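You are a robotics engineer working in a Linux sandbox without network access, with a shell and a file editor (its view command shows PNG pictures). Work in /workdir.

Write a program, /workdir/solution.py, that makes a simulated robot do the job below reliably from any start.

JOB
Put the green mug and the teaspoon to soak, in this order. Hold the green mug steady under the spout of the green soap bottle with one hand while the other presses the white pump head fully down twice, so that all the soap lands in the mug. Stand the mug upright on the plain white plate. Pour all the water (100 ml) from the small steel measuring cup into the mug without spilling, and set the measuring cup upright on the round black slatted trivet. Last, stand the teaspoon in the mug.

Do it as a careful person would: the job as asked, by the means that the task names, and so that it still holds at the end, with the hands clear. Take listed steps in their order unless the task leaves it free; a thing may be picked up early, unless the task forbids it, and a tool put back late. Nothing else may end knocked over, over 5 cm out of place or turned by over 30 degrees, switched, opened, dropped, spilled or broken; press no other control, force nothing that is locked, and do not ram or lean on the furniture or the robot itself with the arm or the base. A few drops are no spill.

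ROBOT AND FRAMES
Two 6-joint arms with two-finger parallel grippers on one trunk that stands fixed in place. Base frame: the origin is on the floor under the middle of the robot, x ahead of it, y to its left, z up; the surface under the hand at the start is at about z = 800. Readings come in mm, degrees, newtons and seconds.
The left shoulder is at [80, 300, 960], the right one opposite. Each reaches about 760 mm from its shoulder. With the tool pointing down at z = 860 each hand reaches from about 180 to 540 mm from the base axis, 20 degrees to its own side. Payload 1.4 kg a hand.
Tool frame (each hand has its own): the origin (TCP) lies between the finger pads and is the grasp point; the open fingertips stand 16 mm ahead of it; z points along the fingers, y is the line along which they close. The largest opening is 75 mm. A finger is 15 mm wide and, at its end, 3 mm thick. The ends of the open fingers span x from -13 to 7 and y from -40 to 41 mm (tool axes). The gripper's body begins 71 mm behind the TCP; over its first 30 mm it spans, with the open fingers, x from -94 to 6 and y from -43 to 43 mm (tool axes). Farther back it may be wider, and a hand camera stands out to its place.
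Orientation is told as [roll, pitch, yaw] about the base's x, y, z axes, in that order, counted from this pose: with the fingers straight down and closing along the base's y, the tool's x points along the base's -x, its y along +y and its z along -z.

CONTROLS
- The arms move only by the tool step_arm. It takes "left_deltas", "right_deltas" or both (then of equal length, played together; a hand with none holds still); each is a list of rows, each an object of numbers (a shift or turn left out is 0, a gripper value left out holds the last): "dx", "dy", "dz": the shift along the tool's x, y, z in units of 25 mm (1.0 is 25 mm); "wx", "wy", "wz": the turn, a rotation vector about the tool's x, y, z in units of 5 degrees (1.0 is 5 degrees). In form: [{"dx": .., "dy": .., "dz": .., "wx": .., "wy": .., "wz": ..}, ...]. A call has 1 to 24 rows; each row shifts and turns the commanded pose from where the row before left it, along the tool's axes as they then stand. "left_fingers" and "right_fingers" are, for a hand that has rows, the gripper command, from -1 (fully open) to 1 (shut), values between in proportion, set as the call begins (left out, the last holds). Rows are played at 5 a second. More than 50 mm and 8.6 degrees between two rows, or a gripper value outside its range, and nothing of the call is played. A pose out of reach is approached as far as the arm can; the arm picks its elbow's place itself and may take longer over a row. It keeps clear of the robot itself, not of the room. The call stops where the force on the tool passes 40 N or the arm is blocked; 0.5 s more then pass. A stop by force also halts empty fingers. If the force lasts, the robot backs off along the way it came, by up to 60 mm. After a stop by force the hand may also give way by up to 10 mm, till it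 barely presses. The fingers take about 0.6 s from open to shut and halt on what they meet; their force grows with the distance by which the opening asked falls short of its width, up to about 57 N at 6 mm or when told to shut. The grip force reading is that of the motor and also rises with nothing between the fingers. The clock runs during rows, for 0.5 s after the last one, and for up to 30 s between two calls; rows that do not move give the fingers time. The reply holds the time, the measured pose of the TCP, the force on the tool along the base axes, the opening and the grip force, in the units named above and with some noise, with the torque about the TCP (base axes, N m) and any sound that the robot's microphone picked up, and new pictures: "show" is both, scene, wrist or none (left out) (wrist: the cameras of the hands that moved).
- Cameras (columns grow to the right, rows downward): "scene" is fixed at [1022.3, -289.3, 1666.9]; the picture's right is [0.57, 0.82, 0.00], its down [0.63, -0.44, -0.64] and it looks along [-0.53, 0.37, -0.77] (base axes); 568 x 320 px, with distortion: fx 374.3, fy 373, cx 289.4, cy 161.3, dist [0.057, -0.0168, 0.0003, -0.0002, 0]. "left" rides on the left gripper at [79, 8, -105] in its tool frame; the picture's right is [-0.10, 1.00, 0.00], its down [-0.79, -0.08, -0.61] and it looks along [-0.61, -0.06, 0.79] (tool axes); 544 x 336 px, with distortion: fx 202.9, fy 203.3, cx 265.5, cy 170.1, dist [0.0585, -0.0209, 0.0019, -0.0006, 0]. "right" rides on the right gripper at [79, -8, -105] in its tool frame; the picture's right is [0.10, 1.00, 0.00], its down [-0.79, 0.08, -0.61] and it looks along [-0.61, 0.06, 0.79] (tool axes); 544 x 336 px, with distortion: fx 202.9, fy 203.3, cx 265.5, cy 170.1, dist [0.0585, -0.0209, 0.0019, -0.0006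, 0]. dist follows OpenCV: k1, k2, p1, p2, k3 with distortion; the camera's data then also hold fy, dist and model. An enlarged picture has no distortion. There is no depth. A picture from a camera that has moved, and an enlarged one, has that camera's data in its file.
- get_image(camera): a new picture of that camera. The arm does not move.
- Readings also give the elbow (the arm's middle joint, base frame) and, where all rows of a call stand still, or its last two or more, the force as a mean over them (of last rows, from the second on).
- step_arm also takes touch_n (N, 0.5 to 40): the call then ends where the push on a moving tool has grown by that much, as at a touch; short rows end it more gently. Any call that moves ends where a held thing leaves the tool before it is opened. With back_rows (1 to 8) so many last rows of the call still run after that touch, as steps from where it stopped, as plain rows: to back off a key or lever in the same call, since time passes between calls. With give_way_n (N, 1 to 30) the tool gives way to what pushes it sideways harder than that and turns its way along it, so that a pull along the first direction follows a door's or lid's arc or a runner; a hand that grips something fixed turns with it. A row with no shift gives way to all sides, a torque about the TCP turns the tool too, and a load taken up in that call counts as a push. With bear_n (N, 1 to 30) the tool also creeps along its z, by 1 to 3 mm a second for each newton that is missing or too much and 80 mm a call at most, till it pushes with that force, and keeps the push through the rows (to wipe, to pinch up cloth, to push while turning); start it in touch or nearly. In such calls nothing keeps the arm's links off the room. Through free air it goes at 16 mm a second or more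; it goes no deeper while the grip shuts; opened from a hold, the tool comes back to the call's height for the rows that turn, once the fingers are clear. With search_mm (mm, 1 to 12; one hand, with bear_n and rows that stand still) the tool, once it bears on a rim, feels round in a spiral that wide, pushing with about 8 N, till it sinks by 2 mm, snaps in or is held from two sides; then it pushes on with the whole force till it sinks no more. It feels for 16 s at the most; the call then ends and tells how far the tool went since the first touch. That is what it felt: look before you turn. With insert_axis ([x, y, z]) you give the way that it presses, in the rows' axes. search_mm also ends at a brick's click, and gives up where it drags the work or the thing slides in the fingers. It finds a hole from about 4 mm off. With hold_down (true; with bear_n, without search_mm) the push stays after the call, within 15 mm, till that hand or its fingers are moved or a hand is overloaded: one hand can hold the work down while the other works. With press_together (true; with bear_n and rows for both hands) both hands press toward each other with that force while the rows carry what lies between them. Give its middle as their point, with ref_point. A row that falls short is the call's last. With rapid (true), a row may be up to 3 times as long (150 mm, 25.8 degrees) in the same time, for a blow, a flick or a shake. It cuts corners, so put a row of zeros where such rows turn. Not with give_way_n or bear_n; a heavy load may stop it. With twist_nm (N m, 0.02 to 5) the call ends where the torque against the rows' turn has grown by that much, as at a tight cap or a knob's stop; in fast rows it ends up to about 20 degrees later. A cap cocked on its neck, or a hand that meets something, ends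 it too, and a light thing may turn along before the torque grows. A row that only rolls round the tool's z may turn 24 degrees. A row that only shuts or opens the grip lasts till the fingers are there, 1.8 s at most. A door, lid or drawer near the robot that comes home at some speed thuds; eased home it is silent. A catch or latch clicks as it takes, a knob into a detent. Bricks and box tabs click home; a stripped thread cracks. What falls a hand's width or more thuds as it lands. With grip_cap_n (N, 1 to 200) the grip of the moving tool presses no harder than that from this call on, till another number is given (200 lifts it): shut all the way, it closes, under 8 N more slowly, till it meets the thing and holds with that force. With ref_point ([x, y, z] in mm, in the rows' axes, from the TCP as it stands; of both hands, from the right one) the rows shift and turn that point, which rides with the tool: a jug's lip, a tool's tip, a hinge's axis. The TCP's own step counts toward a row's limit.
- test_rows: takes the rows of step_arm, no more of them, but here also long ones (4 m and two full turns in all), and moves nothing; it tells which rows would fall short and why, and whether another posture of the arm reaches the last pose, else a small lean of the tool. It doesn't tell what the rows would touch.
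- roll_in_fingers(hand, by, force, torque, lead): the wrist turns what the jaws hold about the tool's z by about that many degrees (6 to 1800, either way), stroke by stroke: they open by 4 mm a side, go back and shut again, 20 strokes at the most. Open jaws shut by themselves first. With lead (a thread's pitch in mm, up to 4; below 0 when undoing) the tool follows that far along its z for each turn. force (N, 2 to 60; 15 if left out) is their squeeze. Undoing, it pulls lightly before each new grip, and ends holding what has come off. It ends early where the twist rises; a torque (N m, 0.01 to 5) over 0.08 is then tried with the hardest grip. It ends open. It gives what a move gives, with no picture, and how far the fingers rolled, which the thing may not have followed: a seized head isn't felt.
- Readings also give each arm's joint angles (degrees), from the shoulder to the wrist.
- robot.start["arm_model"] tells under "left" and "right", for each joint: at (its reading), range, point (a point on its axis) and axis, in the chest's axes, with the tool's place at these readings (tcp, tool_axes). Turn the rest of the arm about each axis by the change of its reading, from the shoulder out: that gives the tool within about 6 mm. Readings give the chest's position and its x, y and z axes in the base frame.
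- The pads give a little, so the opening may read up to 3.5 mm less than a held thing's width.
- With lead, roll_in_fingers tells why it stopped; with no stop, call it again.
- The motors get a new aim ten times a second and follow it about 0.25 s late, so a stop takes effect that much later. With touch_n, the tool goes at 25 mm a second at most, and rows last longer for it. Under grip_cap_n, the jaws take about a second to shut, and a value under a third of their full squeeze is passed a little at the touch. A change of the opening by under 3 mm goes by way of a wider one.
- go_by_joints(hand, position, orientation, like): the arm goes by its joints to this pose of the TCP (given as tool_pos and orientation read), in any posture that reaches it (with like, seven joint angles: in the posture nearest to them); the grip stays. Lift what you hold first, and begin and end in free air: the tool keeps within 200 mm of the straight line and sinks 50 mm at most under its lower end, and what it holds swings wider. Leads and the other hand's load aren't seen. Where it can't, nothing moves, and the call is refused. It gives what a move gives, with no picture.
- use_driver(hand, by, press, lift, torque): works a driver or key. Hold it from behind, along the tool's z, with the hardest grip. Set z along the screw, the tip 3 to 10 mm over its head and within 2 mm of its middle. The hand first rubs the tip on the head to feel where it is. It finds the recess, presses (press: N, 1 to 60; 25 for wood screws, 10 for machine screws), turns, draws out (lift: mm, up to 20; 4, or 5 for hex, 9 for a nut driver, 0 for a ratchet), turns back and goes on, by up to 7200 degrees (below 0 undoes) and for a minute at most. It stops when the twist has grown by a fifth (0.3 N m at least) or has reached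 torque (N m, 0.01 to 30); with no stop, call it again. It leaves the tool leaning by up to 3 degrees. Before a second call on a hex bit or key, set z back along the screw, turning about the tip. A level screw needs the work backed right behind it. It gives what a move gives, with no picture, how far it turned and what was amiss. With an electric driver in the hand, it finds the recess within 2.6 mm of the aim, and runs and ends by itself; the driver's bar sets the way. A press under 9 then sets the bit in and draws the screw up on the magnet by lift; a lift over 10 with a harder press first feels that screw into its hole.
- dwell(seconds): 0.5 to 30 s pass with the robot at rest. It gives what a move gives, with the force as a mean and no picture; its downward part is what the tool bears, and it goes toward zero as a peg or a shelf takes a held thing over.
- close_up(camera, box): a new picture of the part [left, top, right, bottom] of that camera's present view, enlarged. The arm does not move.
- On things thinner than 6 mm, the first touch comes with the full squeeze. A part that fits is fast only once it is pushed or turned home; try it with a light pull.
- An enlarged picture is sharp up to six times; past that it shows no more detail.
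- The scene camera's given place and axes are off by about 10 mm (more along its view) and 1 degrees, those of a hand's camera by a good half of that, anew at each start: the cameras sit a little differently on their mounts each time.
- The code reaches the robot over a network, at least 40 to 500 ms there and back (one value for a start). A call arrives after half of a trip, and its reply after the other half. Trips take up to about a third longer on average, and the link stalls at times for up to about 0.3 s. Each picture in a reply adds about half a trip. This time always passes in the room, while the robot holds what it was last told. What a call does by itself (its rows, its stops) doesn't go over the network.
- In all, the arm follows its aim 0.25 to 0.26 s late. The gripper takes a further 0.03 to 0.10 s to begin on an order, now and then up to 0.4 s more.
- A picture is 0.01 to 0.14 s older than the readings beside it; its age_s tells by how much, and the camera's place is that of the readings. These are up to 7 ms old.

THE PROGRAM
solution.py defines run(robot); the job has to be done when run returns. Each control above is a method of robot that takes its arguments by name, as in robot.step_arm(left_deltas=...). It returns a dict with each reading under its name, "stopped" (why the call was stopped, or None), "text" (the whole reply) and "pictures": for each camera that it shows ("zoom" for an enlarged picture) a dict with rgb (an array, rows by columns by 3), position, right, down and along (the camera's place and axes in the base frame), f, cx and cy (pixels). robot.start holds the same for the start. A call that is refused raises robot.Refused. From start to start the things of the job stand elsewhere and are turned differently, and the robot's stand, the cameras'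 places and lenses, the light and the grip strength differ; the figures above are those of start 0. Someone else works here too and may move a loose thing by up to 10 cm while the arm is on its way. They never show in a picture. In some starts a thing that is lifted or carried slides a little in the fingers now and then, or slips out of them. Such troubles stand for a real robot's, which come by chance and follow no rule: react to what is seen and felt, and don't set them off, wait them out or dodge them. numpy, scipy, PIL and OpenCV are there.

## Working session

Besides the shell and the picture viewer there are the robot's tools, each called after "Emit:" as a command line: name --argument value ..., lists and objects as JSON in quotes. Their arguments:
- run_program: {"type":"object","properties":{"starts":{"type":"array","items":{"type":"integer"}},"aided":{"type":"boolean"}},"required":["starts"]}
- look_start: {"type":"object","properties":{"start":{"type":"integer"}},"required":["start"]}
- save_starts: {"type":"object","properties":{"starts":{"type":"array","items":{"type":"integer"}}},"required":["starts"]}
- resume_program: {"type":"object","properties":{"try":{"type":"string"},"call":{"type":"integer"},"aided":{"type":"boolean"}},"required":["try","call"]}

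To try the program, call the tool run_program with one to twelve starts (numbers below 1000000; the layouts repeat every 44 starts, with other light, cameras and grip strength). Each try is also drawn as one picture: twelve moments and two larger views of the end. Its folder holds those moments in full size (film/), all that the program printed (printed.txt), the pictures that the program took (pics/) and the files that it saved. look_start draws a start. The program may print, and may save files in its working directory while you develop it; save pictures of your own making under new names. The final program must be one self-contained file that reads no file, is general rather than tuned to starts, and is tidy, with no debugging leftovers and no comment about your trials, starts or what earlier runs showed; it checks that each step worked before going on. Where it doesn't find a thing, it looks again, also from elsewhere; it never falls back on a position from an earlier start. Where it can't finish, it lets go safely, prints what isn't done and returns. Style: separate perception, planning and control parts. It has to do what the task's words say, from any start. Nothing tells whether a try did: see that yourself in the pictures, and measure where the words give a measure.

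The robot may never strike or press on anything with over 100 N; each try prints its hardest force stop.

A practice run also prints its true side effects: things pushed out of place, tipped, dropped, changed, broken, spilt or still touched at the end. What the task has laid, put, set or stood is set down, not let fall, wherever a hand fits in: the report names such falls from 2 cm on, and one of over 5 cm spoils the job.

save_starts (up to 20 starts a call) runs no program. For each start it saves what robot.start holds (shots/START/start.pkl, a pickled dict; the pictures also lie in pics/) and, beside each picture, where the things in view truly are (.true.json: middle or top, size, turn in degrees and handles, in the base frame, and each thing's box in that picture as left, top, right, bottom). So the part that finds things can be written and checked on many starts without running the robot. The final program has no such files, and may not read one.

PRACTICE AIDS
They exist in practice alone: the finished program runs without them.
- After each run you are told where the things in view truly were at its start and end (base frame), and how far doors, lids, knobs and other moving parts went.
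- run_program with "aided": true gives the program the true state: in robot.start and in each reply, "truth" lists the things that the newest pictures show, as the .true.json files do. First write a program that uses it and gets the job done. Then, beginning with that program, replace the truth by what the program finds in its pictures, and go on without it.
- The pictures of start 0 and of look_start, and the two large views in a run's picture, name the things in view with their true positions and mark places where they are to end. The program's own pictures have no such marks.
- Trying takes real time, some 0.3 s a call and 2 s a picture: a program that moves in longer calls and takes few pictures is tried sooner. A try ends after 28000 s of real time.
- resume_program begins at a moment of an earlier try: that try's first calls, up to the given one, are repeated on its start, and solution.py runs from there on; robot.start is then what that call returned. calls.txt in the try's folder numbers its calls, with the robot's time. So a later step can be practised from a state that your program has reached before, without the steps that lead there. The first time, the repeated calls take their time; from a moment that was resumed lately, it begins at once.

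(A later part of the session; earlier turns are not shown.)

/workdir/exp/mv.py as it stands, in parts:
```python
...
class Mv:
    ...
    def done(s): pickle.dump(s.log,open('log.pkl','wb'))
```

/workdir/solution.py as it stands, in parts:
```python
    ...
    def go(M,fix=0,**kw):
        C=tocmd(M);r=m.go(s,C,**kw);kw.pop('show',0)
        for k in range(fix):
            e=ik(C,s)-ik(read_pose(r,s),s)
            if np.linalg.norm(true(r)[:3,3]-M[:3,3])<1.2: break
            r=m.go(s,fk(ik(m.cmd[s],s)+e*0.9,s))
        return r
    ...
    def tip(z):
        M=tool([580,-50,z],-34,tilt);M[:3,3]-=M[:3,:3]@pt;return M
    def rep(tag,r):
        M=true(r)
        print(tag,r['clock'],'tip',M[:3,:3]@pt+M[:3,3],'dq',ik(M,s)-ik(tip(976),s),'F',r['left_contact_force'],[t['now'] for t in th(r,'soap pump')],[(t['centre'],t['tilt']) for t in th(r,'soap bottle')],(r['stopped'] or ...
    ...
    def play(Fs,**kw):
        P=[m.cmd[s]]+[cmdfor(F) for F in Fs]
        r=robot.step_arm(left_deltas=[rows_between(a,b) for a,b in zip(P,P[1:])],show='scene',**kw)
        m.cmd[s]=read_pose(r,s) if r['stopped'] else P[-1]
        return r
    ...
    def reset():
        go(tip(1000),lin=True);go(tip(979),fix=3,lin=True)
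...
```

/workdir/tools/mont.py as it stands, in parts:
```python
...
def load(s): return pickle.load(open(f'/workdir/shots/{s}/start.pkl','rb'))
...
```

```bash
cd /workdir && ls && cat exp/kin.py && cat exp/mv.py && cat solution.py
```

```text
exp
pics
runs
shots
solution.py
start0
tools
view
import numpy as np
from scipy.spatial.transform import Rotation as Ro
R0=np.diag([-1.,1,-1])
def rot(v): return Ro.from_rotvec(np.radians(v)).as_matrix()
def rv(R): return np.degrees(Ro.from_matrix(R).as_rotvec())
def Rx(a): return rot([a,0,0])
def Ry(a): return rot([0,a,0])
def Rz(a): return rot([0,0,a])
def T(R,p):
    M=np.eye(4);M[:3,:3]=R;M[:3,3]=p;return M
def read_pose(r,s):
    return T(Ro.from_euler('xyz',r[s+'_orientation'],degrees=True).as_matrix()@R0,r[s+'_tool_pos'])
SG={'left':1,'right':-1}
L1=264.;L2=np.hypot(245,60);A2=np.degrees(np.arctan2(60,245))
# q = (yaw, shoulder, elbow, pitch, side, roll), same signs for both arms
def q_of(r,s):
    a=r[s+'_joint angles'];g=SG[s]
    return np.array([-g*a[0],a[1],a[3],a[4],g*(a[5]-90),g*a[6]])
def frames(q,s):
    M=T(Rz(q[0]),[60,300*SG[s],960]);F=[M]
    M=M@T(Ry(q[1]),[20,0,0]);F.append(M)
    M=M@T(Ry(q[2]-90),[0,0,264]);F.append(M)
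    M=M@T(Ry(q[3]-90),[245,0,60]);F.append(M)
    M=M@T(np.eye(3),[0,0,0])
    return F
def fk(q,s):
    M=T(Rz(q[0]),[60,300*SG[s],960])@T(Ry(q[1]),[20,0,0])@T(Ry(q[2]-90),[0,0,264])@T(Ry(q[3]-90),[245,0,60])
    return M@T(Rx(q[4]),[0,0,-74])@T(Rz(q[5]),[0,0,0])@T(R0,[-44,0,-166.3])
def ik(M,s):
    R=M[:3,:3];W=M[:3,3]-R@[44,0,166.3]-[60,300*SG[s],960]
    yaw=np.degrees(np.arctan2(W[1],W[0]));Rl=Rz(-yaw)@R@R0
    p,sd,ro=Ro.from_matrix(Rl).as_euler('YXZ',degrees=True)
    r=np.hypot(W[0],W[1])-20+74*np.sin(np.radians(p));z=W[2]+74*np.cos(np.radians(p))
    d=np.hypot(r,z);c=(d*d-L1*L1-L2*L2)/(2*L1*L2)
    if abs(c)>1: return None
    e=np.degrees(np.arccos(c))
    sh=np.degrees(np.arctan2(r,z)-np.arctan2(L2*np.sin(np.radians(e)),L1+L2*c))
    el=e+A2
    return np.array([yaw,sh,el,p+180-sh-el,sd,ro])
def tool(p,yaw=0,tilt=0,roll=0,side=0):
    return T(Rz(yaw)@Ry(-tilt)@Rx(side)@Rz(roll)@R0,p)
def rows_between(A,B):
    D=np.linalg.inv(A)@B;w=rv(D[:3,:3])/5;d=D[:3,3]/25
    return dict(dx=d[0],dy=d[1],dz=d[2],wx=w[0],wy=w[1],wz=w[2])
if __name__=='__main__':
    import pickle
    np.set_printoptions(precision=2,suppress=True,linewidth=200)
    for n in (0,23,29):
        st=pickle.load(open(f'/workdir/shots/{n}/start.pkl','rb'))
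        for s in SG:
            q=q_of(st,s);M=read_pose(st,s);F=fk(q,s)
            print(q,ik(M,s),F[:3,3]-M[:3,3],rv(F[:3,:3].T@M[:3,:3]))
def jac(q,s,pt=np.zeros(3)):
    M=fk(q,s);J=np.zeros((6,6))
    for j in range(6):
        N=fk(q+np.eye(6)[j]*.01,s)
        J[:3,j]=((N[:3,:3]@pt+N[:3,3])-(M[:3,:3]@pt+M[:3,3]))/1000/np.radians(.01)
        J[3:,j]=rv(N[:3,:3]@M[:3,:3].T)/.01
    return J
from kin import *
import pickle,time
np.set_printoptions(precision=1,suppress=True,linewidth=200)
LO=np.array([-140,-85,16,-86,-86,-116]);HI=np.array([140,116,173,86,86,116])
def ok(q): return q is not None and (q>LO).all() and (q<HI).all()
class Mv:
    def __init__(s,robot):
        s.robot=robot;s.log=[robot.start];s.cmd={k:read_pose(robot.start,k) for k in SG};s.out=open('out.txt','w');s.r=robot.start
    def p(s,*a): print(*a,file=s.out,flush=True)
    def rec(s,r,**kw):
        r=dict(r);r.update(kw);s.log.append(r);return r
    def go(me,s,M,show='none',lin=False,step=1.4,**kw):
        qa=ik(me.cmd[s],s);qb=ik(M,s)
        if not ok(qb): me.p('unreachable',M[:3,3],qb);return None
        n=1;A=me.cmd[s]
        while True:
            if lin:
                w=rv(A[:3,:3].T@M[:3,:3]);P=[T(A[:3,:3]@rot(w*i/n),A[:3,3]+(M[:3,3]-A[:3,3])*i/n) for i in range(n+1)]
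            else: P=[fk(qa+(qb-qa)*(i/n),s) for i in range(n+1)]
            rows=[rows_between(a,b) for a,b in zip(P,P[1:])]
            if all(np.linalg.norm([r['dx'],r['dy'],r['dz']])<step and np.linalg.norm([r['wx'],r['wy'],r['wz']])<1.5 for r in rows): break
            n+=1
        t0=time.time()
        for i in range(0,n,24):
            r=me.robot.step_arm(**{s+'_deltas':rows[i:i+24]},show=show if i+24>=n else 'none',**kw)
        me.cmd[s]=M
        m=read_pose(r,s)
        me.p(len(me.log),s,n,'t %.1f real %.1f'%(r['clock'],time.time()-t0),'p',m[:3,3],'dp',m[:3,3]-M[:3,3],'dq',ik(m,s)-qb,'F',r[s+'_contact_force'],'w',r[s+'_gripper_width'],r[s+'_grip_force'],r['stopped'] or '')
        me.r=me.rec(r,cmd=M,side=s)
        return me.r
    def zoom(me,p,half=47,cam='scene'):
        sc=me.robot.start['pictures']['scene']
        d=np.array(p)-sc['position']; z=d@sc['along']
        u,v=sc['cx']+sc['f']*(d@sc['right'])/z, sc['cy']+sc['f']*(d@sc['down'])/z
        h=half*320/568
        u=np.clip(u,half,568-half);v=np.clip(v,h,320-h)
        return me.rec(me.robot.close_up(camera='scene',box=[int(u-half),int(v-h),int(u+half),int(v+h)]))
    def done(s): pickle.dump(s.log,open('log.pkl','wb'))
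import sys; sys.path.insert(0,'/workdir/exp')
from mv import *
OFF=np.array([0.76,0.29,0.72,-5.75,-1.34,0.98]);B=np.array([-27,-1.75,5.4])
def run(robot):
    m=Mv(robot);s='left'
    def tocmd(M):
        M=M.copy();M[:3,3]-=B;return fk(ik(M,s)-OFF,s)
    def true(r):
        M=fk(ik(read_pose(r,s),s)+OFF,s);M[:3,3]+=B;return M
    def go(M,fix=0,**kw):
        C=tocmd(M);r=m.go(s,C,**kw);kw.pop('show',0)
        for k in range(fix):
            e=ik(C,s)-ik(read_pose(r,s),s)
            if np.linalg.norm(true(r)[:3,3]-M[:3,3])<1.2: break
            r=m.go(s,fk(ik(m.cmd[s],s)+e*0.9,s))
        return r
    def th(r,n):
        return [t for t in r['truth'] if t['name']==n]
    for k in SG:
        M=m.cmd[k].copy();M[2,3]=980;m.go(k,M,lin=True)
    m.go('right',tool([330,-300,1100],0,40))
    go(tool([450,100,1100],-30,45),left_fingers=0.85)
    o=open('res.txt','w')
    K=np.array([80,80,80,10,10,10.]);tilt=58;pt=np.array([5,0,15.])
    def tip(z):
        M=tool([580,-50,z],-34,tilt);M[:3,3]-=M[:3,:3]@pt;return M
    def rep(tag,r):
        M=true(r)
        print(tag,r['clock'],'tip',M[:3,:3]@pt+M[:3,3],'dq',ik(M,s)-ik(tip(976),s),'F',r['left_contact_force'],[t['now'] for t in th(r,'soap pump')],[(t['centre'],t['tilt']) for t in th(r,'soap bottle')],(r['stopped'] or '')[:60],file=o,flush=True)
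    def cmdfor(F):
        q=ik(tocmd(tip(976-np.clip((F-3)/0.6,0,13))),s)
        return fk(q+np.degrees(jac(q,s,pt)[:3].T@[0,0,-F]/K),s)
    def play(Fs,**kw):
        P=[m.cmd[s]]+[cmdfor(F) for F in Fs]
        r=robot.step_arm(left_deltas=[rows_between(a,b) for a,b in zip(P,P[1:])],show='scene',**kw)
        m.cmd[s]=read_pose(r,s) if r['stopped'] else P[-1]
        return r
    print('lag at 13N',cmdfor(13)[:3,3]-tocmd(tip(963))[:3,3],file=o)
    def reset():
        go(tip(1000),lin=True);go(tip(979),fix=3,lin=True)
    go(tip(1020))
    reset()
    for F in range(1,15):
        r=play([F]);rep(('step',F),r)
        if r['stopped']: break
    if not r['stopped']: play([10,7,4,1])
    for tag,Fs,kw in [('slow',list(np.linspace(0,13,14))+[13]*4,{}),('fast',[2,5,8,11,13,13,13,13],{}),('touch',list(np.linspace(0,13,14))+[13]*4,dict(touch_n=30)),('give',list(np.linspace(0,13,14))+[13]*4,dict(give_way_n=30)),
        ('bear',list(np.linspace(0,13,14))+[13]*4,dict(bear_n=8,insert_axis=(m.cmd[s][:3,:3].T@[0,0,-1]).tolist(),hold_down=True))]:
        reset();r=play(Fs,**kw);rep(tag,r)
        if not r['stopped']: r=play([10,7,4,1]);rep('  back',r);m.cmd[s]=read_pose(r,s)
    go(tip(1020),lin=True)
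    m.done()
```

```bash
cd /workdir && cat exp/cam.py && cat exp/fitcam.py && ls exp runs && cat shots/3/pics/*scene.true.json | head -150
```

```text
import numpy as np,cv2
from kin import *
class Cam:
    def __init__(s,p):
        s.rgb=p['rgb'];R=np.array([p['right'],p['down'],p['along']],float).T
        u,_,vt=np.linalg.svd(R);s.R=u@vt;s.p=np.array(p['position'],float)
        s.f=p['f'];s.fy=p.get('fy',p['f']);s.cx=p['cx'];s.cy=p['cy'];s.d=np.array(p.get('dist',[0]*5),float)
    def proj(s,P,R=None,p=None):
        c=(np.asarray(P,float)-(s.p if p is None else p))@(s.R if R is None else R)
        z=np.maximum(c[...,2],1);x=c[...,0]/z;y=c[...,1]/z;r2=np.minimum(x*x+y*y,3.0);k1,k2,p1,p2,k3=s.d
        k=1+r2*(k1+r2*k2)
        return np.stack([s.cx+s.f*(x*k+2*p1*x*y+p2*(r2+2*x*x)),s.cy+s.fy*(y*k+p1*(r2+2*y*y)+2*p2*x*y)],-1)
    def ray(s,uv):
        uv=np.asarray(uv,float).reshape(-1,1,2)
        n=cv2.undistortPoints(uv,np.array([[s.f,0,s.cx],[0,s.fy,s.cy],[0,0,1]]),s.d).reshape(-1,2)
        return np.c_[n,np.ones(len(n))]@s.R.T
    def onz(s,uv,z):
        r=s.ray(uv);return s.p+r*((z-s.p[2])/r[:,2])[:,None]
def circ(c,r,z,n=72):
    a=np.linspace(0,2*np.pi,n,endpoint=False);return np.c_[c[0]+r*np.cos(a),c[1]+r*np.sin(a),np.full(n,z)]
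def circles(truth):
    t={x['name']:x for x in truth};C=[]
    def ax(n,off):
        a=np.radians(t[n]['yaw']);return np.array(t[n]['centre'][:2])-off*np.array([np.cos(a),np.sin(a)])
    if 'mug' in t: C+=[(ax('mug',19),39,895),(ax('mug',19),39,802)]
    if 'measuring cup' in t: C+=[(ax('measuring cup',43.5),39,852)]
    if 'trivet' in t: C+=[(ax('trivet',0),90,815)]
    if 'side plate' in t: C+=[(ax('side plate',0),100,820)]
    if 'soap bottle' in t: C+=[(ax('soap bottle',0),40,803),(ax('soap bottle',0),16,974)]
    return C
import sys;sys.path.insert(0,'/workdir/exp')
from cam import *
import pickle
from scipy.optimize import least_squares
from scipy.ndimage import map_coordinates
np.set_printoptions(precision=2,suppress=True,linewidth=200)
def feats(rgb):
    f=cv2.GaussianBlur(rgb.astype(np.float32),(0,0),0.6);R,G,B=f[...,0],f[...,1],f[...,2]
    return {'green':np.clip((G-np.maximum(R,B))/60,0,1)*0.5+ np.clip((G-np.maximum(R,B))/(G+15)/0.4,0,1)*0.5,'dark':-f.mean(2)/150,'abs':f.mean(2)/100}
def hull(c,P,n):
    x=(P-c.p)@c.R
    if (x[:,2]<20).any(): return None
    u=(x[:,:2]/x[:,2:]).astype(np.float32);i=cv2.convexHull(u,returnPoints=False)[:,0];i=np.r_[i,i[0]]
    s=np.r_[0,np.cumsum(np.linalg.norm(np.diff(u[i],axis=0),axis=1))];t=(np.arange(n)+.5)/n*s[-1]
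    k=np.searchsorted(s,t)-1;a=((t-s[k])/(s[k+1]-s[k]))[:,None];D=P[i[k+1]]-P[i[k]]
    X=P[i[k]]+a*D;D/=np.linalg.norm(D,axis=1)[:,None]
    return X,D
def models(truth,table):
    t={x['name']:x for x in truth}
    def ax(n,off):
        a=np.radians(t[n]['yaw']);return np.array(t[n]['centre'][:2])-off*np.array([np.cos(a),np.sin(a)])
    rev=lambda c,pr: np.vstack([circ(c,r,z) for r,z in pr])
    return [('green',rev(ax('mug',19),[(39,895),(39,805),(36,802)]),60),
      ('green',rev(ax('soap bottle',0),[(40,804),(37,801),(40,895),(15,932)]),60),
      ('dark',rev(ax('trivet',0),[(89,818),(90,811)]),60),
      ('abs',rev(ax('side plate',0),[(99.5,819)]),60),
      ('abs',rev(ax('measuring cup',43.5),[(39,851)]),40)]
def grip_mask(L,side):
    ims=[r['pictures'][side]['rgb'].mean(2) for r in L[1:] if side in r.get('pictures',{})]
    m=(np.percentile(ims,85,axis=0)<110).astype(np.uint8)
    return cv2.dilate(m,np.ones((9,9)))>0
def contours(c,M,table):
    C=[]
    for kind,P,n in M:
        h=hull(c,P,n)
        if h is not None: C.append((kind,)+h)
    for a,b in table:
        t=np.linspace(0,1,60)[:,None];X=a+(b-a)*t;D=np.tile((b-a)/np.linalg.norm(b-a),(60,1))
        C.append(('abs',X,D))
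    return C
def normals(c,X,D):
    u=c.proj(X);t=c.proj(X+D)-u;t/=np.linalg.norm(t,axis=1)[:,None]+1e-9
    return u,np.c_[t[:,1],-t[:,0]]
def valid(c,X,u,mask):
    H,W=mask.shape;ok=(u[:,0]>4)&(u[:,0]<W-5)&(u[:,1]>4)&(u[:,1]<H-5)&((X-c.p)@c.R[:,2]>20)
    ok[ok]&=~mask[u[ok,1].astype(int),u[ok,0].astype(int)];return ok
def samp(F,u): return cv2.remap(F,u[...,0].astype(np.float32),u[...,1].astype(np.float32),cv2.INTER_LINEAR,borderMode=cv2.BORDER_REPLICATE)
def fit(c,M,table,mask,coarse=True):
    F=feats(c.rgb);R0_=c.R.copy();best=(-1,None);C=contours(c,M,table)
    if coarse:
      for a in np.arange(-9,9.1,0.75):
        for b in np.arange(-9,9.1,0.75):
            c.R=R0_@rot([a,b,0]);sc=0
            for kind,X,D in C:
                u,n=normals(c,X,D);ok=valid(c,X,u,mask)
                if not ok.any(): continue
                v=samp(F[kind],u[ok,None]+n[ok,None]*np.array([-3,3])[None,:,None]);d=v[:,0]-v[:,1]
                sc+=np.clip(abs(d) if kind=='abs' else d,-.3,0.3 if kind=='abs' else .6).sum()
            if sc>best[0]: best=(sc,c.R)
      c.R=best[1]
    for rad in (7,5,4,3,2,2):
        XX=[];UU=[];NN=[]
        for kind,X,D in contours(c,M,table):
            u,n=normals(c,X,D);ok=valid(c,X,u,mask);X,u,n=X[ok],u[ok],n[ok]
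            if not len(X): continue
            s=np.arange(-rad-1,rad+1.01,0.25);v=samp(F[kind],u[:,None]+n[:,None]*s[None,:,None])
            d=v[:,:-8]-v[:,8:];d=abs(d) if kind=='abs' else d
            k=d.argmax(1);g=(d.max(1)>0.1)&(k>0)&(k<d.shape[1]-1)
            XX.append(X[g]);NN.append(n[g]);UU.append((u+n*s[4:-4][k][:,None])[g])
        X,U,N=map(np.vstack,(XX,UU,NN))
        res=lambda x: ((c.proj(X,c.R@rot(x[:3]),c.p+x[3:])-U)*N).sum(1)
        o=least_squares(res,np.zeros(6),loss='cauchy',f_scale=max(.5,rad/4));c.R=c.R@rot(o.x[:3]);c.p=c.p+o.x[3:]
    r=res(np.zeros(6));cov=np.linalg.inv(o.jac.T@o.jac+1e-9*np.eye(6))*.25
    return X,U,N,r,cov
if __name__=='__main__':
    L=pickle.load(open(sys.argv[1]+'/log.pkl','rb'));truth=L[0]['truth']
    b=[x for x in truth if x['name']=='soap bottle'][0]['centre']
    M=models(truth,None);mask=grip_mask(L,'left');out=[];ims=[]
    for i,r in enumerate(L):
        if i==0 or 'left' not in r.get('pictures',{}): continue
        c=Cam(r['pictures']['left']);Rr,pr=c.R.copy(),c.p.copy()
        X,U,N,res,cov=fit(c,M,[],mask)
        q=q_of(r,'left');Tm=read_pose(r,'left')
        Y=Rz(-q[0]);dR=c.R@Rr.T
        tcp=c.p+dR@(Tm[:3,3]-pr)
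        print(i,np.round(q).astype(int),'rot',Y@rv(dR),'cam',Y@(c.p-pr),'tcp',Y@(tcp-Tm[:3,3]),(abs(res)<1).sum(),'sd',np.sqrt(np.diag(cov))[3:].max().round(1))
        out.append(dict(i=i,q=ik(Tm,'left'),Tm=Tm,Rr=Rr,pr=pr,R=c.R,p=c.p,X=X,U=U,N=N,res=res,cov=cov,pic={k:v for k,v in r['pictures']['left'].items()},cmd=r['cmd']))
        im=c.rgb[...,::-1].copy()
        for u,e in zip(c.proj(X),res): cv2.circle(im,(int(u[0]+.5),int(u[1]+.5)),1,(0,0,255) if abs(e)<1 else (255,0,0),-1)
        ims.append(im)
    pickle.dump(out,open(sys.argv[1]+'/fit.pkl','wb'))
    ims=ims[::4]
    cv2.imwrite('/workdir/view/a.png',np.vstack([np.hstack(ims[i:i+3]) for i in range(0,len(ims),3)]))
exp:
__pycache__
cam.py
fitcam.py
fitmodel.py
fitmodel2.py
kin.py
mv.py
ov.py

runs:
004_start21
005_start21
006_start21
007_start21
007_start3
008_start21
009_start21
010_start21
011_start21
012_start21
{"time_s": 0.0, "things": [{"name": "mug", "centre": [415.0, 80.0, 847.0], "size": [116.0, 78.0, 95.0], "yaw": 176.0, "tilt": 0, "foot_top_z": [800.0, 895.0], "handles": [[362.0, 84.0, 855.0]], "box": [282, 134, 306, 171]}, {"name": "soap pump", "centre": [569.0, 0.0, 965.0], "handles": [[580.0, 0.0, 976.0]], "moves": "slides", "axis": [0.0, 0.0, -1.0], "now": -0.0, "shut_open": [0.0, 13.0], "box": [281, 159, 299, 186]}, {"name": "side plate", "centre": [405.0, -227.0, 810.0], "size": [200.0, 197.0, 20.0], "yaw": 114.0, "tilt": 0, "foot_top_z": [800.0, 820.0], "box": [174, 162, 237, 216]}, {"name": "measuring cup", "centre": [478.0, 280.0, 826.0], "size": [165.0, 78.0, 52.0], "yaw": 94.0, "tilt": 0, "foot_top_z": [800.0, 852.0], "handles": [[474.0, 329.0, 850.0]], "box": [329, 133, 371, 165]}, {"name": "trivet", "centre": [754.0, 113.0, 809.0], "size": [180.0, 180.0, 18.0], "yaw": -75.0, "tilt": 0,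 "foot_top_z": [800.0, 818.0], "box": [322, 208, 384, 266]}, {"name": "teaspoon", "centre": [617.0, 338.0, 807.0], "size": [140.0, 29.0, 14.0], "yaw": 61.0, "tilt": 0, "foot_top_z": [800.0, 814.0], "handles": [[608.0, 321.0, 807.0]], "box": [366, 170, 408, 177]}, {"name": "kitchen roll", "centre": [370.0, -450.0, 915.0], "size": [112.0, 112.0, 230.0], "yaw": 90.0, "tilt": 0, "foot_top_z": [800.0, 1030.0], "box": [76, 152, 154, 226]}, {"name": "soap bottle", "centre": [580.0, 0.0, 866.0], "size": [80.0, 80.0, 132.0], "yaw": 0.0, "tilt": 0, "foot_top_z": [800.0, 932.0], "box": [280, 180, 306, 216]}, {"name": "measuring jug", "centre": [780.0, 350.0, 872.0], "size": [173.0, 120.0, 145.0], "yaw": 50.0, "tilt": 0, "foot_top_z": [800.0, 945.0], "handles": [[832.0, 412.0, 880.0]], "box": [400, 171, 467, 226]}, {"name": "plastic cup", "centre": [773.0, -224.0, 841.0], "size": [166.0, 127.0, 75.0], "yaw": 65.0, "tilt": 0, "foot_top_z": [803.0, 878.0], "handles": [[807.0, -152.0, 853.0]], "box": [215, 263, 281, 319]}, {"name": "small tray", "centre": [767.0, -174.0, 810.0], "size": [290.0, 205.0, 20.0], "yaw": 90.0, "tilt": 0, "foot_top_z": [800.0, 820.0], "box": [207, 232, 328, 323]}, {"name": "frying pan", "centre": [736.0, -416.0, 840.0], "size": [417.0, 223.0, 80.0], "yaw": 109.0, "tilt": 0, "foot_top_z": [800.0, 880.0], "handles": [[695.0, -299.0, 867.0]], "box": [100, 250, 236, 325]}]}
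```

View /workdir/start0/pics/000_scene.png

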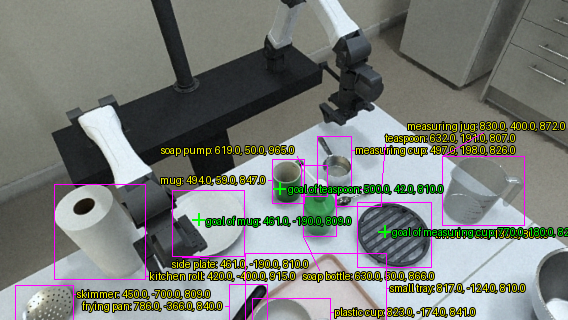

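```bash
cd /workdir && cat runs/012_start21/res.txt; ls runs/012_start21; cat runs/012_start21/calls.txt | tail -30 | cut -c1-200; python -c "
import json
for t in json.load(open('shots/21/pics/'+[f for f in __import__('os').listdir('shots/21/pics') if 'scene.true' in f][0]))['things']: print(t)"
```

```text
lag at 13N [ -58.3   37.5 -111.9]
('step', 1) 15.9 tip [581.8 -49.3 979. ] dq [ 0.2 -0.1 -0.1 -0.3 -0.2 -0.1] F [7.0, -4.5, 3.5] [1.1] [([580.0, -50.0, 866.0], 0)] 
('step', 2) 17.1 tip [582.  -49.7 977.1] dq [ 0.1 -0.   0.1 -0.6 -0.1 -0.2] F [-5.9, 3.1, 1.0] [2.3] [([580.0, -50.0, 866.0], 0)] 
('step', 3) 18.3 tip [581.3 -49.6 976.1] dq [ 0.1 -0.   0.2 -0.5 -0.  -0.2] F [-4.6, 2.9, 1.7] [2.9] [([580.0, -50.0, 866.0], 0)] 
('step', 4) 19.5 tip [580.2 -49.2 975.1] dq [ 0.1 -0.1  0.5 -0.4 -0.  -0.2] F [5.6, -3.6, 6.2] [3.9] [([580.0, -50.0, 866.0], 0)] 
('step', 5) 20.7 tip [580.4 -49.9 972.8] dq [ 0.  -0.   0.9 -1.1 -0.  -0.3] F [-6.7, 4.5, 3.1] [5.4] [([580.0, -50.0, 866.0], 0)] 
('step', 6) 22.1 tip [580.7 -49.2 972.4] dq [ 0.1  0.   0.8 -1.  -0.1 -0.1] F [2.8, -2.4, 7.3] [5.8] [([580.0, -50.0, 866.0], 0)] 
('step', 7) 23.4 tip [580.9 -50.2 969.9] dq [-0.  -0.   1.8 -2.3  0.1 -0.2] F [-4.8, 3.7, 4.8] [7.6] [([580.0, -50.0, 866.0], 0)] 
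('step', 8) 25.1 tip [586.4 -53.1 979.3] dq [ 0.1 -0.   1.2 -3.7 -0.1 -0.1] F [0.4, 0.4, 0.6] [0.8] [([580.0, -50.0, 866.0], 0)] stopped in row 1 (left hand): the arm was blocked (hand on s
slow 33.4 tip [585.  -53.3 978.7] dq [-0.  -1.   3.9 -6.4  0.1  0.1] F [-0.2, 0.1, 1.8] [0.9] [([581.0, -51.0, 866.0], 0)] stopped in row 18 (left hand): the arm was blocked (hand on 
fast 41.1 tip [583.6 -52.  978. ] dq [-0.  -1.3  4.3 -6.2  0.1 -0.2] F [-2.0, 1.8, 2.8] [1.5] [([582.0, -51.0, 866.0], 0)] stopped in row 8 (left hand): the arm was blocked (hand on s
touch 55.0 tip [584.6 -52.5 979.2] dq [-0.  -1.2  3.9 -6.2  0.2  0.1] F [-0.3, 0.0, 1.7] [0.2] [([583.0, -52.0, 866.0], 0)] stopped in row 18 (left hand): the arm was blocked (hand on 
give 65.0 tip [505.4  -1.1 838.1] dq [-0.1  4.8  8.7 12.2 -0.1  0.3] F [-2.6, 1.3, 1.5] [-0.0] [([586.0, -54.0, 866.0], 0)] 
  back 66.8 tip [563.3 -38.8 935.1] dq [-0.1  1.7  1.1  4.8  0.2  0.2] F [-2.4, 1.4, -2.1] [-0.0] [([586.0, -55.0, 866.0], 0)] 
bear 77.5 tip [593.1 -58.  977.7] dq [  0.   -0.    4.3 -10.2   0.1  -0.3] F [-1.6, 1.2, 1.0] [1.8] [([589.0, -57.0, 866.0], 0)] stopped in row 18 (left hand): the arm was blocked (hand on 
calls.txt
film
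film.png
log.pkl
out.txt
pics
printed.txt
res.txt
solution.py
18 25.1 s step_arm
19 26.3 s step_arm
20 27.3 s step_arm
21 28.5 s step_arm
22 33.4 s step_arm
23 34.6 s step_arm
24 35.7 s step_arm
25 37.0 s step_arm
26 38.1 s step_arm
27 41.1 s step_arm
28 42.5 s step_arm
29 43.6 s step_arm
30 44.7 s step_arm
31 45.8 s step_arm
32 46.9 s step_arm
33 55.0 s step_arm
34 56.2 s step_arm
35 57.3 s step_arm
36 58.3 s step_arm
37 59.4 s step_arm
38 60.5 s step_arm
39 65.0 s step_arm
40 66.8 s step_arm
41 68.2 s step_arm
42 69.3 s step_arm
43 70.3 s step_arm
44 71.4 s step_arm
45 72.5 s step_arm
46 77.5 s step_arm
47 78.9 s step_arm
{'name': 'mug', 'centre': [420.0, 62.0, 847.0], 'size': [116.0, 78.0, 95.0], 'yaw': 97.0, 'tilt': 0, 'foot_top_z': [800.0, 895.0], 'handles': [[413.0, 115.0, 855.0]], 'box': [264, 129, 288, 167]}
{'name': 'soap pump', 'centre': [569.0, -50.0, 965.0], 'handles': [[580.0, -50.0, 976.0]], 'moves': 'slides', 'axis': [0.0, 0.0, -1.0], 'now': -0.0, 'shut_open': [0.0, 13.0], 'box': [302, 146, 331, 159]}
{'name': 'side plate', 'centre': [417.0, -276.0, 810.0], 'size': [200.0, 197.0, 20.0], 'yaw': -165.0, 'tilt': 0, 'foot_top_z': [800.0, 820.0], 'box': [236, 218, 303, 273]}
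{'name': 'measuring cup', 'centre': [426.0, 239.0, 826.0], 'size': [165.0, 78.0, 52.0], 'yaw': 103.0, 'tilt': 0, 'foot_top_z': [800.0, 852.0], 'handles': [[415.0, 287.0, 850.0]], 'box': [270, 94, 293, 133]}
{'name': 'trivet', 'centre': [751.0, 61.0, 809.0], 'size': [180.0, 180.0, 18.0], 'yaw': 178.0, 'tilt': 0, 'foot_top_z': [800.0, 818.0], 'box': [346, 134, 400, 177]}
{'name': 'teaspoon', 'centre': [629.0, 291.0, 807.0], 'size': [140.0, 29.0, 14.0], 'yaw': 102.0, 'tilt': 0, 'foot_top_z': [800.0, 814.0], 'handles': [[633.0, 272.0, 807.0]], 'box': [327, 93, 340, 121]}
{'name': 'kitchen roll', 'centre': [370.0, -500.0, 915.0], 'size': [112.0, 112.0, 230.0], 'yaw': 90.0, 'tilt': 0, 'foot_top_z': [800.0, 1030.0], 'box': [214, 266, 268, 324]}
{'name': 'soap bottle', 'centre': [580.0, -50.0, 866.0], 'size': [80.0, 80.0, 132.0], 'yaw': 0.0, 'tilt': 0, 'foot_top_z': [800.0, 932.0], 'box': [310, 155, 337, 192]}
{'name': 'plastic cup', 'centre': [773.0, -274.0, 841.0], 'size': [166.0, 127.0, 75.0], 'yaw': 65.0, 'tilt': 0, 'foot_top_z': [803.0, 878.0], 'handles': [[807.0, -202.0, 853.0]], 'box': [368, 213, 416, 266]}
{'name': 'measuring jug', 'centre': [780.0, 300.0, 872.0], 'size': [173.0, 120.0, 145.0], 'yaw': 50.0, 'tilt': 0, 'foot_top_z': [800.0, 945.0], 'handles': [[832.0, 362.0, 880.0]], 'box': [358, 68, 396, 119]}
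{'name': 'small tray', 'centre': [767.0, -224.0, 810.0], 'size': [290.0, 205.0, 20.0], 'yaw': 90.0, 'tilt': 0, 'foot_top_z': [800.0, 820.0], 'box': [350, 187, 429, 276]}
{'name': 'frying pan', 'centre': [736.0, -466.0, 840.0], 'size': [417.0, 223.0, 80.0], 'yaw': 109.0, 'tilt': 0, 'foot_top_z': [800.0, 880.0], 'handles': [[695.0, -349.0, 867.0]], 'box': [353, 231, 442, 324]}
```

```bash
cd /workdir && python - <<'E'
s=open('solution.py').read()
i=s.index("    for F in range(1,15):")
s=s[:i]+'''    r=play([2,4,6,8,10,12,13,14,14,14,14,14,14,12,10,8,6,4,2,0]);rep('A',r);print(r['text'],file=o,flush=True)
    go(tip(1020),lin=True)
    m.done()
'''
open('solution.py','w').write(s)
E
```

```text
(no output)
```

Emit:
run_program --starts '[21]' --aided true

```text
start 21: the program ran to its end; ended at 21 s after 12 calls; force stops 0; side effects: none; picture: runs/013_start21/film.png
truly, at the start (base frame, mm): mug middle [420.0, 62.0, 847.0], turned 97.0 degrees; soap pump middle [569.0, -50.0, 965.0], slid to -0.0 (shut 0.0, open 13.0); side plate middle [417.0, -276.0, 810.0], turned -165.0 degrees; measuring cup middle [426.0, 239.0, 826.0], turned 103.0 degrees; trivet middle [751.0, 61.0, 809.0], turned 178.0 degrees; teaspoon middle [629.0, 291.0, 807.0], turned 102.0 degrees; kitchen roll middle [370.0, -500.0, 915.0], turned 90.0 degrees; soap bottle middle [580.0, -50.0, 866.0], turned 0.0 degrees; plastic cup middle [773.0, -274.0, 841.0], turned 65.0 degrees; measuring jug middle [780.0, 300.0, 872.0], turned 50.0 degrees; small tray middle [767.0, -224.0, 810.0], turned 90.0 degrees; frying pan middle [736.0, -466.0, 840.0], turned 109.0 degrees
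truly, at the end (base frame, mm): mug middle [420.0, 62.0, 847.0], turned 97.0 degrees; soap pump middle [569.0, -50.0, 965.0], slid to -0.0 (shut 0.0, open 13.0); side plate middle [417.0, -276.0, 810.0], turned -165.0 degrees; measuring cup middle [426.0, 239.0, 826.0], turned 103.0 degrees; trivet middle [751.0, 61.0, 809.0], turned 178.0 degrees; teaspoon middle [629.0, 291.0, 807.0], turned 102.0 degrees; soap bottle middle [580.0, -50.0, 866.0], turned 0.0 degrees; kitchen roll middle [370.0, -500.0, 915.0], turned 90.0 degrees; small tray middle [767.0, -224.0, 810.0], turned 90.0 degrees; plastic cup middle [773.0, -274.0, 841.0], turned 65.0 degrees; measuring jug middle [780.0, 300.0, 872.0], turned 50.0 degrees; probe thermometer middle [930.0, -240.0, 813.0], turned 86.0 degrees
truly, parts that move: soap pump slides from 0 (shut) to 13 (open) mm: -0 at the start, -0 to 1.1 on the way, -0 at the end
```

```bash
cd /workdir && cat runs/013_start21/res.txt; cat runs/013_start21/printed.txt | head -30
```

```text
lag at 13N [ -58.3   37.5 -111.9]
A 19.7 tip [584.4 -52.1 978.8] dq [ 0.1  0.   0.5 -2.1 -0.1  0.2] F [-5.5, 3.1, -2.7] [1.1] [([580.0, -50.0, 866.0], 0)] 
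clock: 19.7
left_tool_pos: [588.3, -39.8, 975.9]
left_orientation: [2.0, -54.8, -35.7]
left_contact_force: [-5.5, 3.1, -2.7]
left_torque: [-0.11, -0.12, 0.01]
left_gripper_width: 5.6
left_grip_force: 0.0
left_joint angles: [32.8, 44.5, 0.0, 58.9, 21.9, 89.6, -1.7]
left_elbow: [232.0, 188.8, 1148.3]
right_tool_pos: [329.4, -300.5, 1099.6]
right_orientation: [0.0, -39.8, 0.2]
right_contact_force: [1.7, -0.2, 1.5]
right_torque: [0.02, 0.04, 0.02]
right_gripper_width: 75.1
right_grip_force: 0.0
right_joint angles: [-0.2, -22.0, 0.0, 100.5, 61.7, 89.8, -0.3]
right_elbow: [-19.0, -300.2, 1205.2]
left joints allow a turn about the tool's z of: [110.0, -120.0]
chest position: [-0.0, -0.0, 959.9]
chest axes: [[1.0, 0.0, 0.0], [0.0, 1.0, 0.0], [0.0, 0.0, 1.0]]
```

```bash
cd /workdir && python - <<'E'
s=open('solution.py').read()
i=s.index("    r=play([2,4,6")
s=s[:i]+'''    Fm=14
    for k in range(5):
        r=play(list(np.linspace(2,Fm,8))+[Fm]*5+list(np.linspace(Fm-2,0,7)));rep('A',r)
        reset()
    go(tip(1020),lin=True)
    m.done()
'''
open('solution.py','w').write(s)
E
```

```text
(no output)
```

Emit:
run_program --starts '[21]' --aided true

```text
start 21: the program ran to its end; ended at 69 s after 41 calls; force stops 0; side effects: spilled 11 ml or g; something was spilt; picture: runs/014_start21/film.png
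truly, at the start (base frame, mm): mug middle [420.0, 62.0, 847.0], turned 97.0 degrees; soap pump middle [569.0, -50.0, 965.0], slid to -0.0 (shut 0.0, open 13.0); side plate middle [417.0, -276.0, 810.0], turned -165.0 degrees; measuring cup middle [426.0, 239.0, 826.0], turned 103.0 degrees; trivet middle [751.0, 61.0, 809.0], turned 178.0 degrees; teaspoon middle [629.0, 291.0, 807.0], turned 102.0 degrees; kitchen roll middle [370.0, -500.0, 915.0], turned 90.0 degrees; soap bottle middle [580.0, -50.0, 866.0], turned 0.0 degrees; plastic cup middle [773.0, -274.0, 841.0], turned 65.0 degrees; measuring jug middle [780.0, 300.0, 872.0], turned 50.0 degrees; small tray middle [767.0, -224.0, 810.0], turned 90.0 degrees; frying pan middle [736.0, -466.0, 840.0], turned 109.0 degrees
truly, at the end (base frame, mm): mug middle [420.0, 62.0, 847.0], turned 97.0 degrees; soap pump middle [569.0, -50.0, 965.0], slid to -0.0 (shut 0.0, open 13.0); side plate middle [417.0, -276.0, 810.0], turned -165.0 degrees; measuring cup middle [426.0, 239.0, 826.0], turned 103.0 degrees; trivet middle [751.0, 61.0, 809.0], turned 178.0 degrees; teaspoon middle [629.0, 291.0, 807.0], turned 102.0 degrees; soap bottle middle [580.0, -50.0, 866.0], turned 0.0 degrees; kitchen roll middle [370.0, -500.0, 915.0], turned 90.0 degrees; small tray middle [767.0, -224.0, 810.0], turned 90.0 degrees; plastic cup middle [773.0, -274.0, 841.0], turned 65.0 degrees; measuring jug middle [780.0, 300.0, 872.0], turned 50.0 degrees; probe thermometer middle [930.0, -240.0, 813.0], turned 86.0 degrees
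truly, parts that move: soap pump slides from 0 (shut) to 13 (open) mm: -0 at the start, -0 to 1.3 on the way, -0 at the end
```

```bash
cd /workdir && cat runs/014_start21/res.txt; sed -i 's/Fm=14/Fm=19/; s/list(np.linspace(2,Fm,8))+\[Fm\]\*5+list(np.linspace(Fm-2,0,7))/list(np.linspace(2,Fm,9))+[Fm]*6+list(np.linspace(Fm-2,0,9))/' solution.py
```

```text
lag at 13N [ -58.3   37.5 -111.9]
A 19.8 tip [584.2 -52.2 979.5] dq [ 0.1  0.2  0.  -1.5 -0.2  0.1] F [7.8, -5.4, 1.8] [1.0] [([580.0, -50.0, 866.0], 0)] 
A 30.3 tip [583.4 -52.3 979.9] dq [ 0.1  0.2 -0.4 -0.9 -0.3  0.1] F [-6.4, 5.6, -1.5] [0.6] [([580.0, -50.0, 866.0], 0)] 
A 40.7 tip [585.3 -51.8 978.8] dq [ 0.2  0.2  0.3 -2.  -0.3  0.1] F [-3.9, 2.4, -1.1] [1.2] [([580.0, -50.0, 866.0], 0)] 
A 51.2 tip [584.7 -51.7 978.8] dq [ 0.3  0.1  0.5 -2.1 -0.6  0. ] F [-4.4, 3.4, -2.4] [1.2] [([580.0, -50.0, 866.0], 0)] 
A 61.7 tip [584.9 -51.9 979.3] dq [ 0.2  0.3 -0.4 -1.3 -0.3  0.1] F [-7.0, 3.7, -3.1] [0.7] [([580.0, -50.0, 866.0], 0)] 
```

Emit:
run_program --starts '[21]' --aided true

```text
start 21: the program ran to its end; ended at 69 s after 38 calls; force stops 0; side effects: spilled 11 ml or g; something was spilt; picture: runs/015_start21/film.png
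truly, at the start (base frame, mm): mug middle [420.0, 62.0, 847.0], turned 97.0 degrees; soap pump middle [569.0, -50.0, 965.0], slid to -0.0 (shut 0.0, open 13.0); side plate middle [417.0, -276.0, 810.0], turned -165.0 degrees; measuring cup middle [426.0, 239.0, 826.0], turned 103.0 degrees; trivet middle [751.0, 61.0, 809.0], turned 178.0 degrees; teaspoon middle [629.0, 291.0, 807.0], turned 102.0 degrees; kitchen roll middle [370.0, -500.0, 915.0], turned 90.0 degrees; soap bottle middle [580.0, -50.0, 866.0], turned 0.0 degrees; plastic cup middle [773.0, -274.0, 841.0], turned 65.0 degrees; measuring jug middle [780.0, 300.0, 872.0], turned 50.0 degrees; small tray middle [767.0, -224.0, 810.0], turned 90.0 degrees; frying pan middle [736.0, -466.0, 840.0], turned 109.0 degrees
truly, at the end (base frame, mm): mug middle [420.0, 62.0, 847.0], turned 97.0 degrees; soap pump middle [569.0, -50.0, 965.0], slid to -0.0 (shut 0.0, open 13.0); side plate middle [417.0, -276.0, 810.0], turned -165.0 degrees; measuring cup middle [426.0, 239.0, 826.0], turned 103.0 degrees; trivet middle [751.0, 61.0, 809.0], turned 178.0 degrees; teaspoon middle [629.0, 291.0, 807.0], turned 102.0 degrees; soap bottle middle [580.0, -50.0, 866.0], turned 0.0 degrees; kitchen roll middle [370.0, -500.0, 915.0], turned 90.0 degrees; small tray middle [767.0, -224.0, 810.0], turned 90.0 degrees; plastic cup middle [773.0, -274.0, 841.0], turned 65.0 degrees; measuring jug middle [780.0, 300.0, 872.0], turned 50.0 degrees; probe thermometer middle [930.0, -240.0, 813.0], turned 86.0 degrees
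truly, parts that move: soap pump slides from 0 (shut) to 13 (open) mm: -0 at the start, -0 to 1.2 on the way, -0 at the end
```

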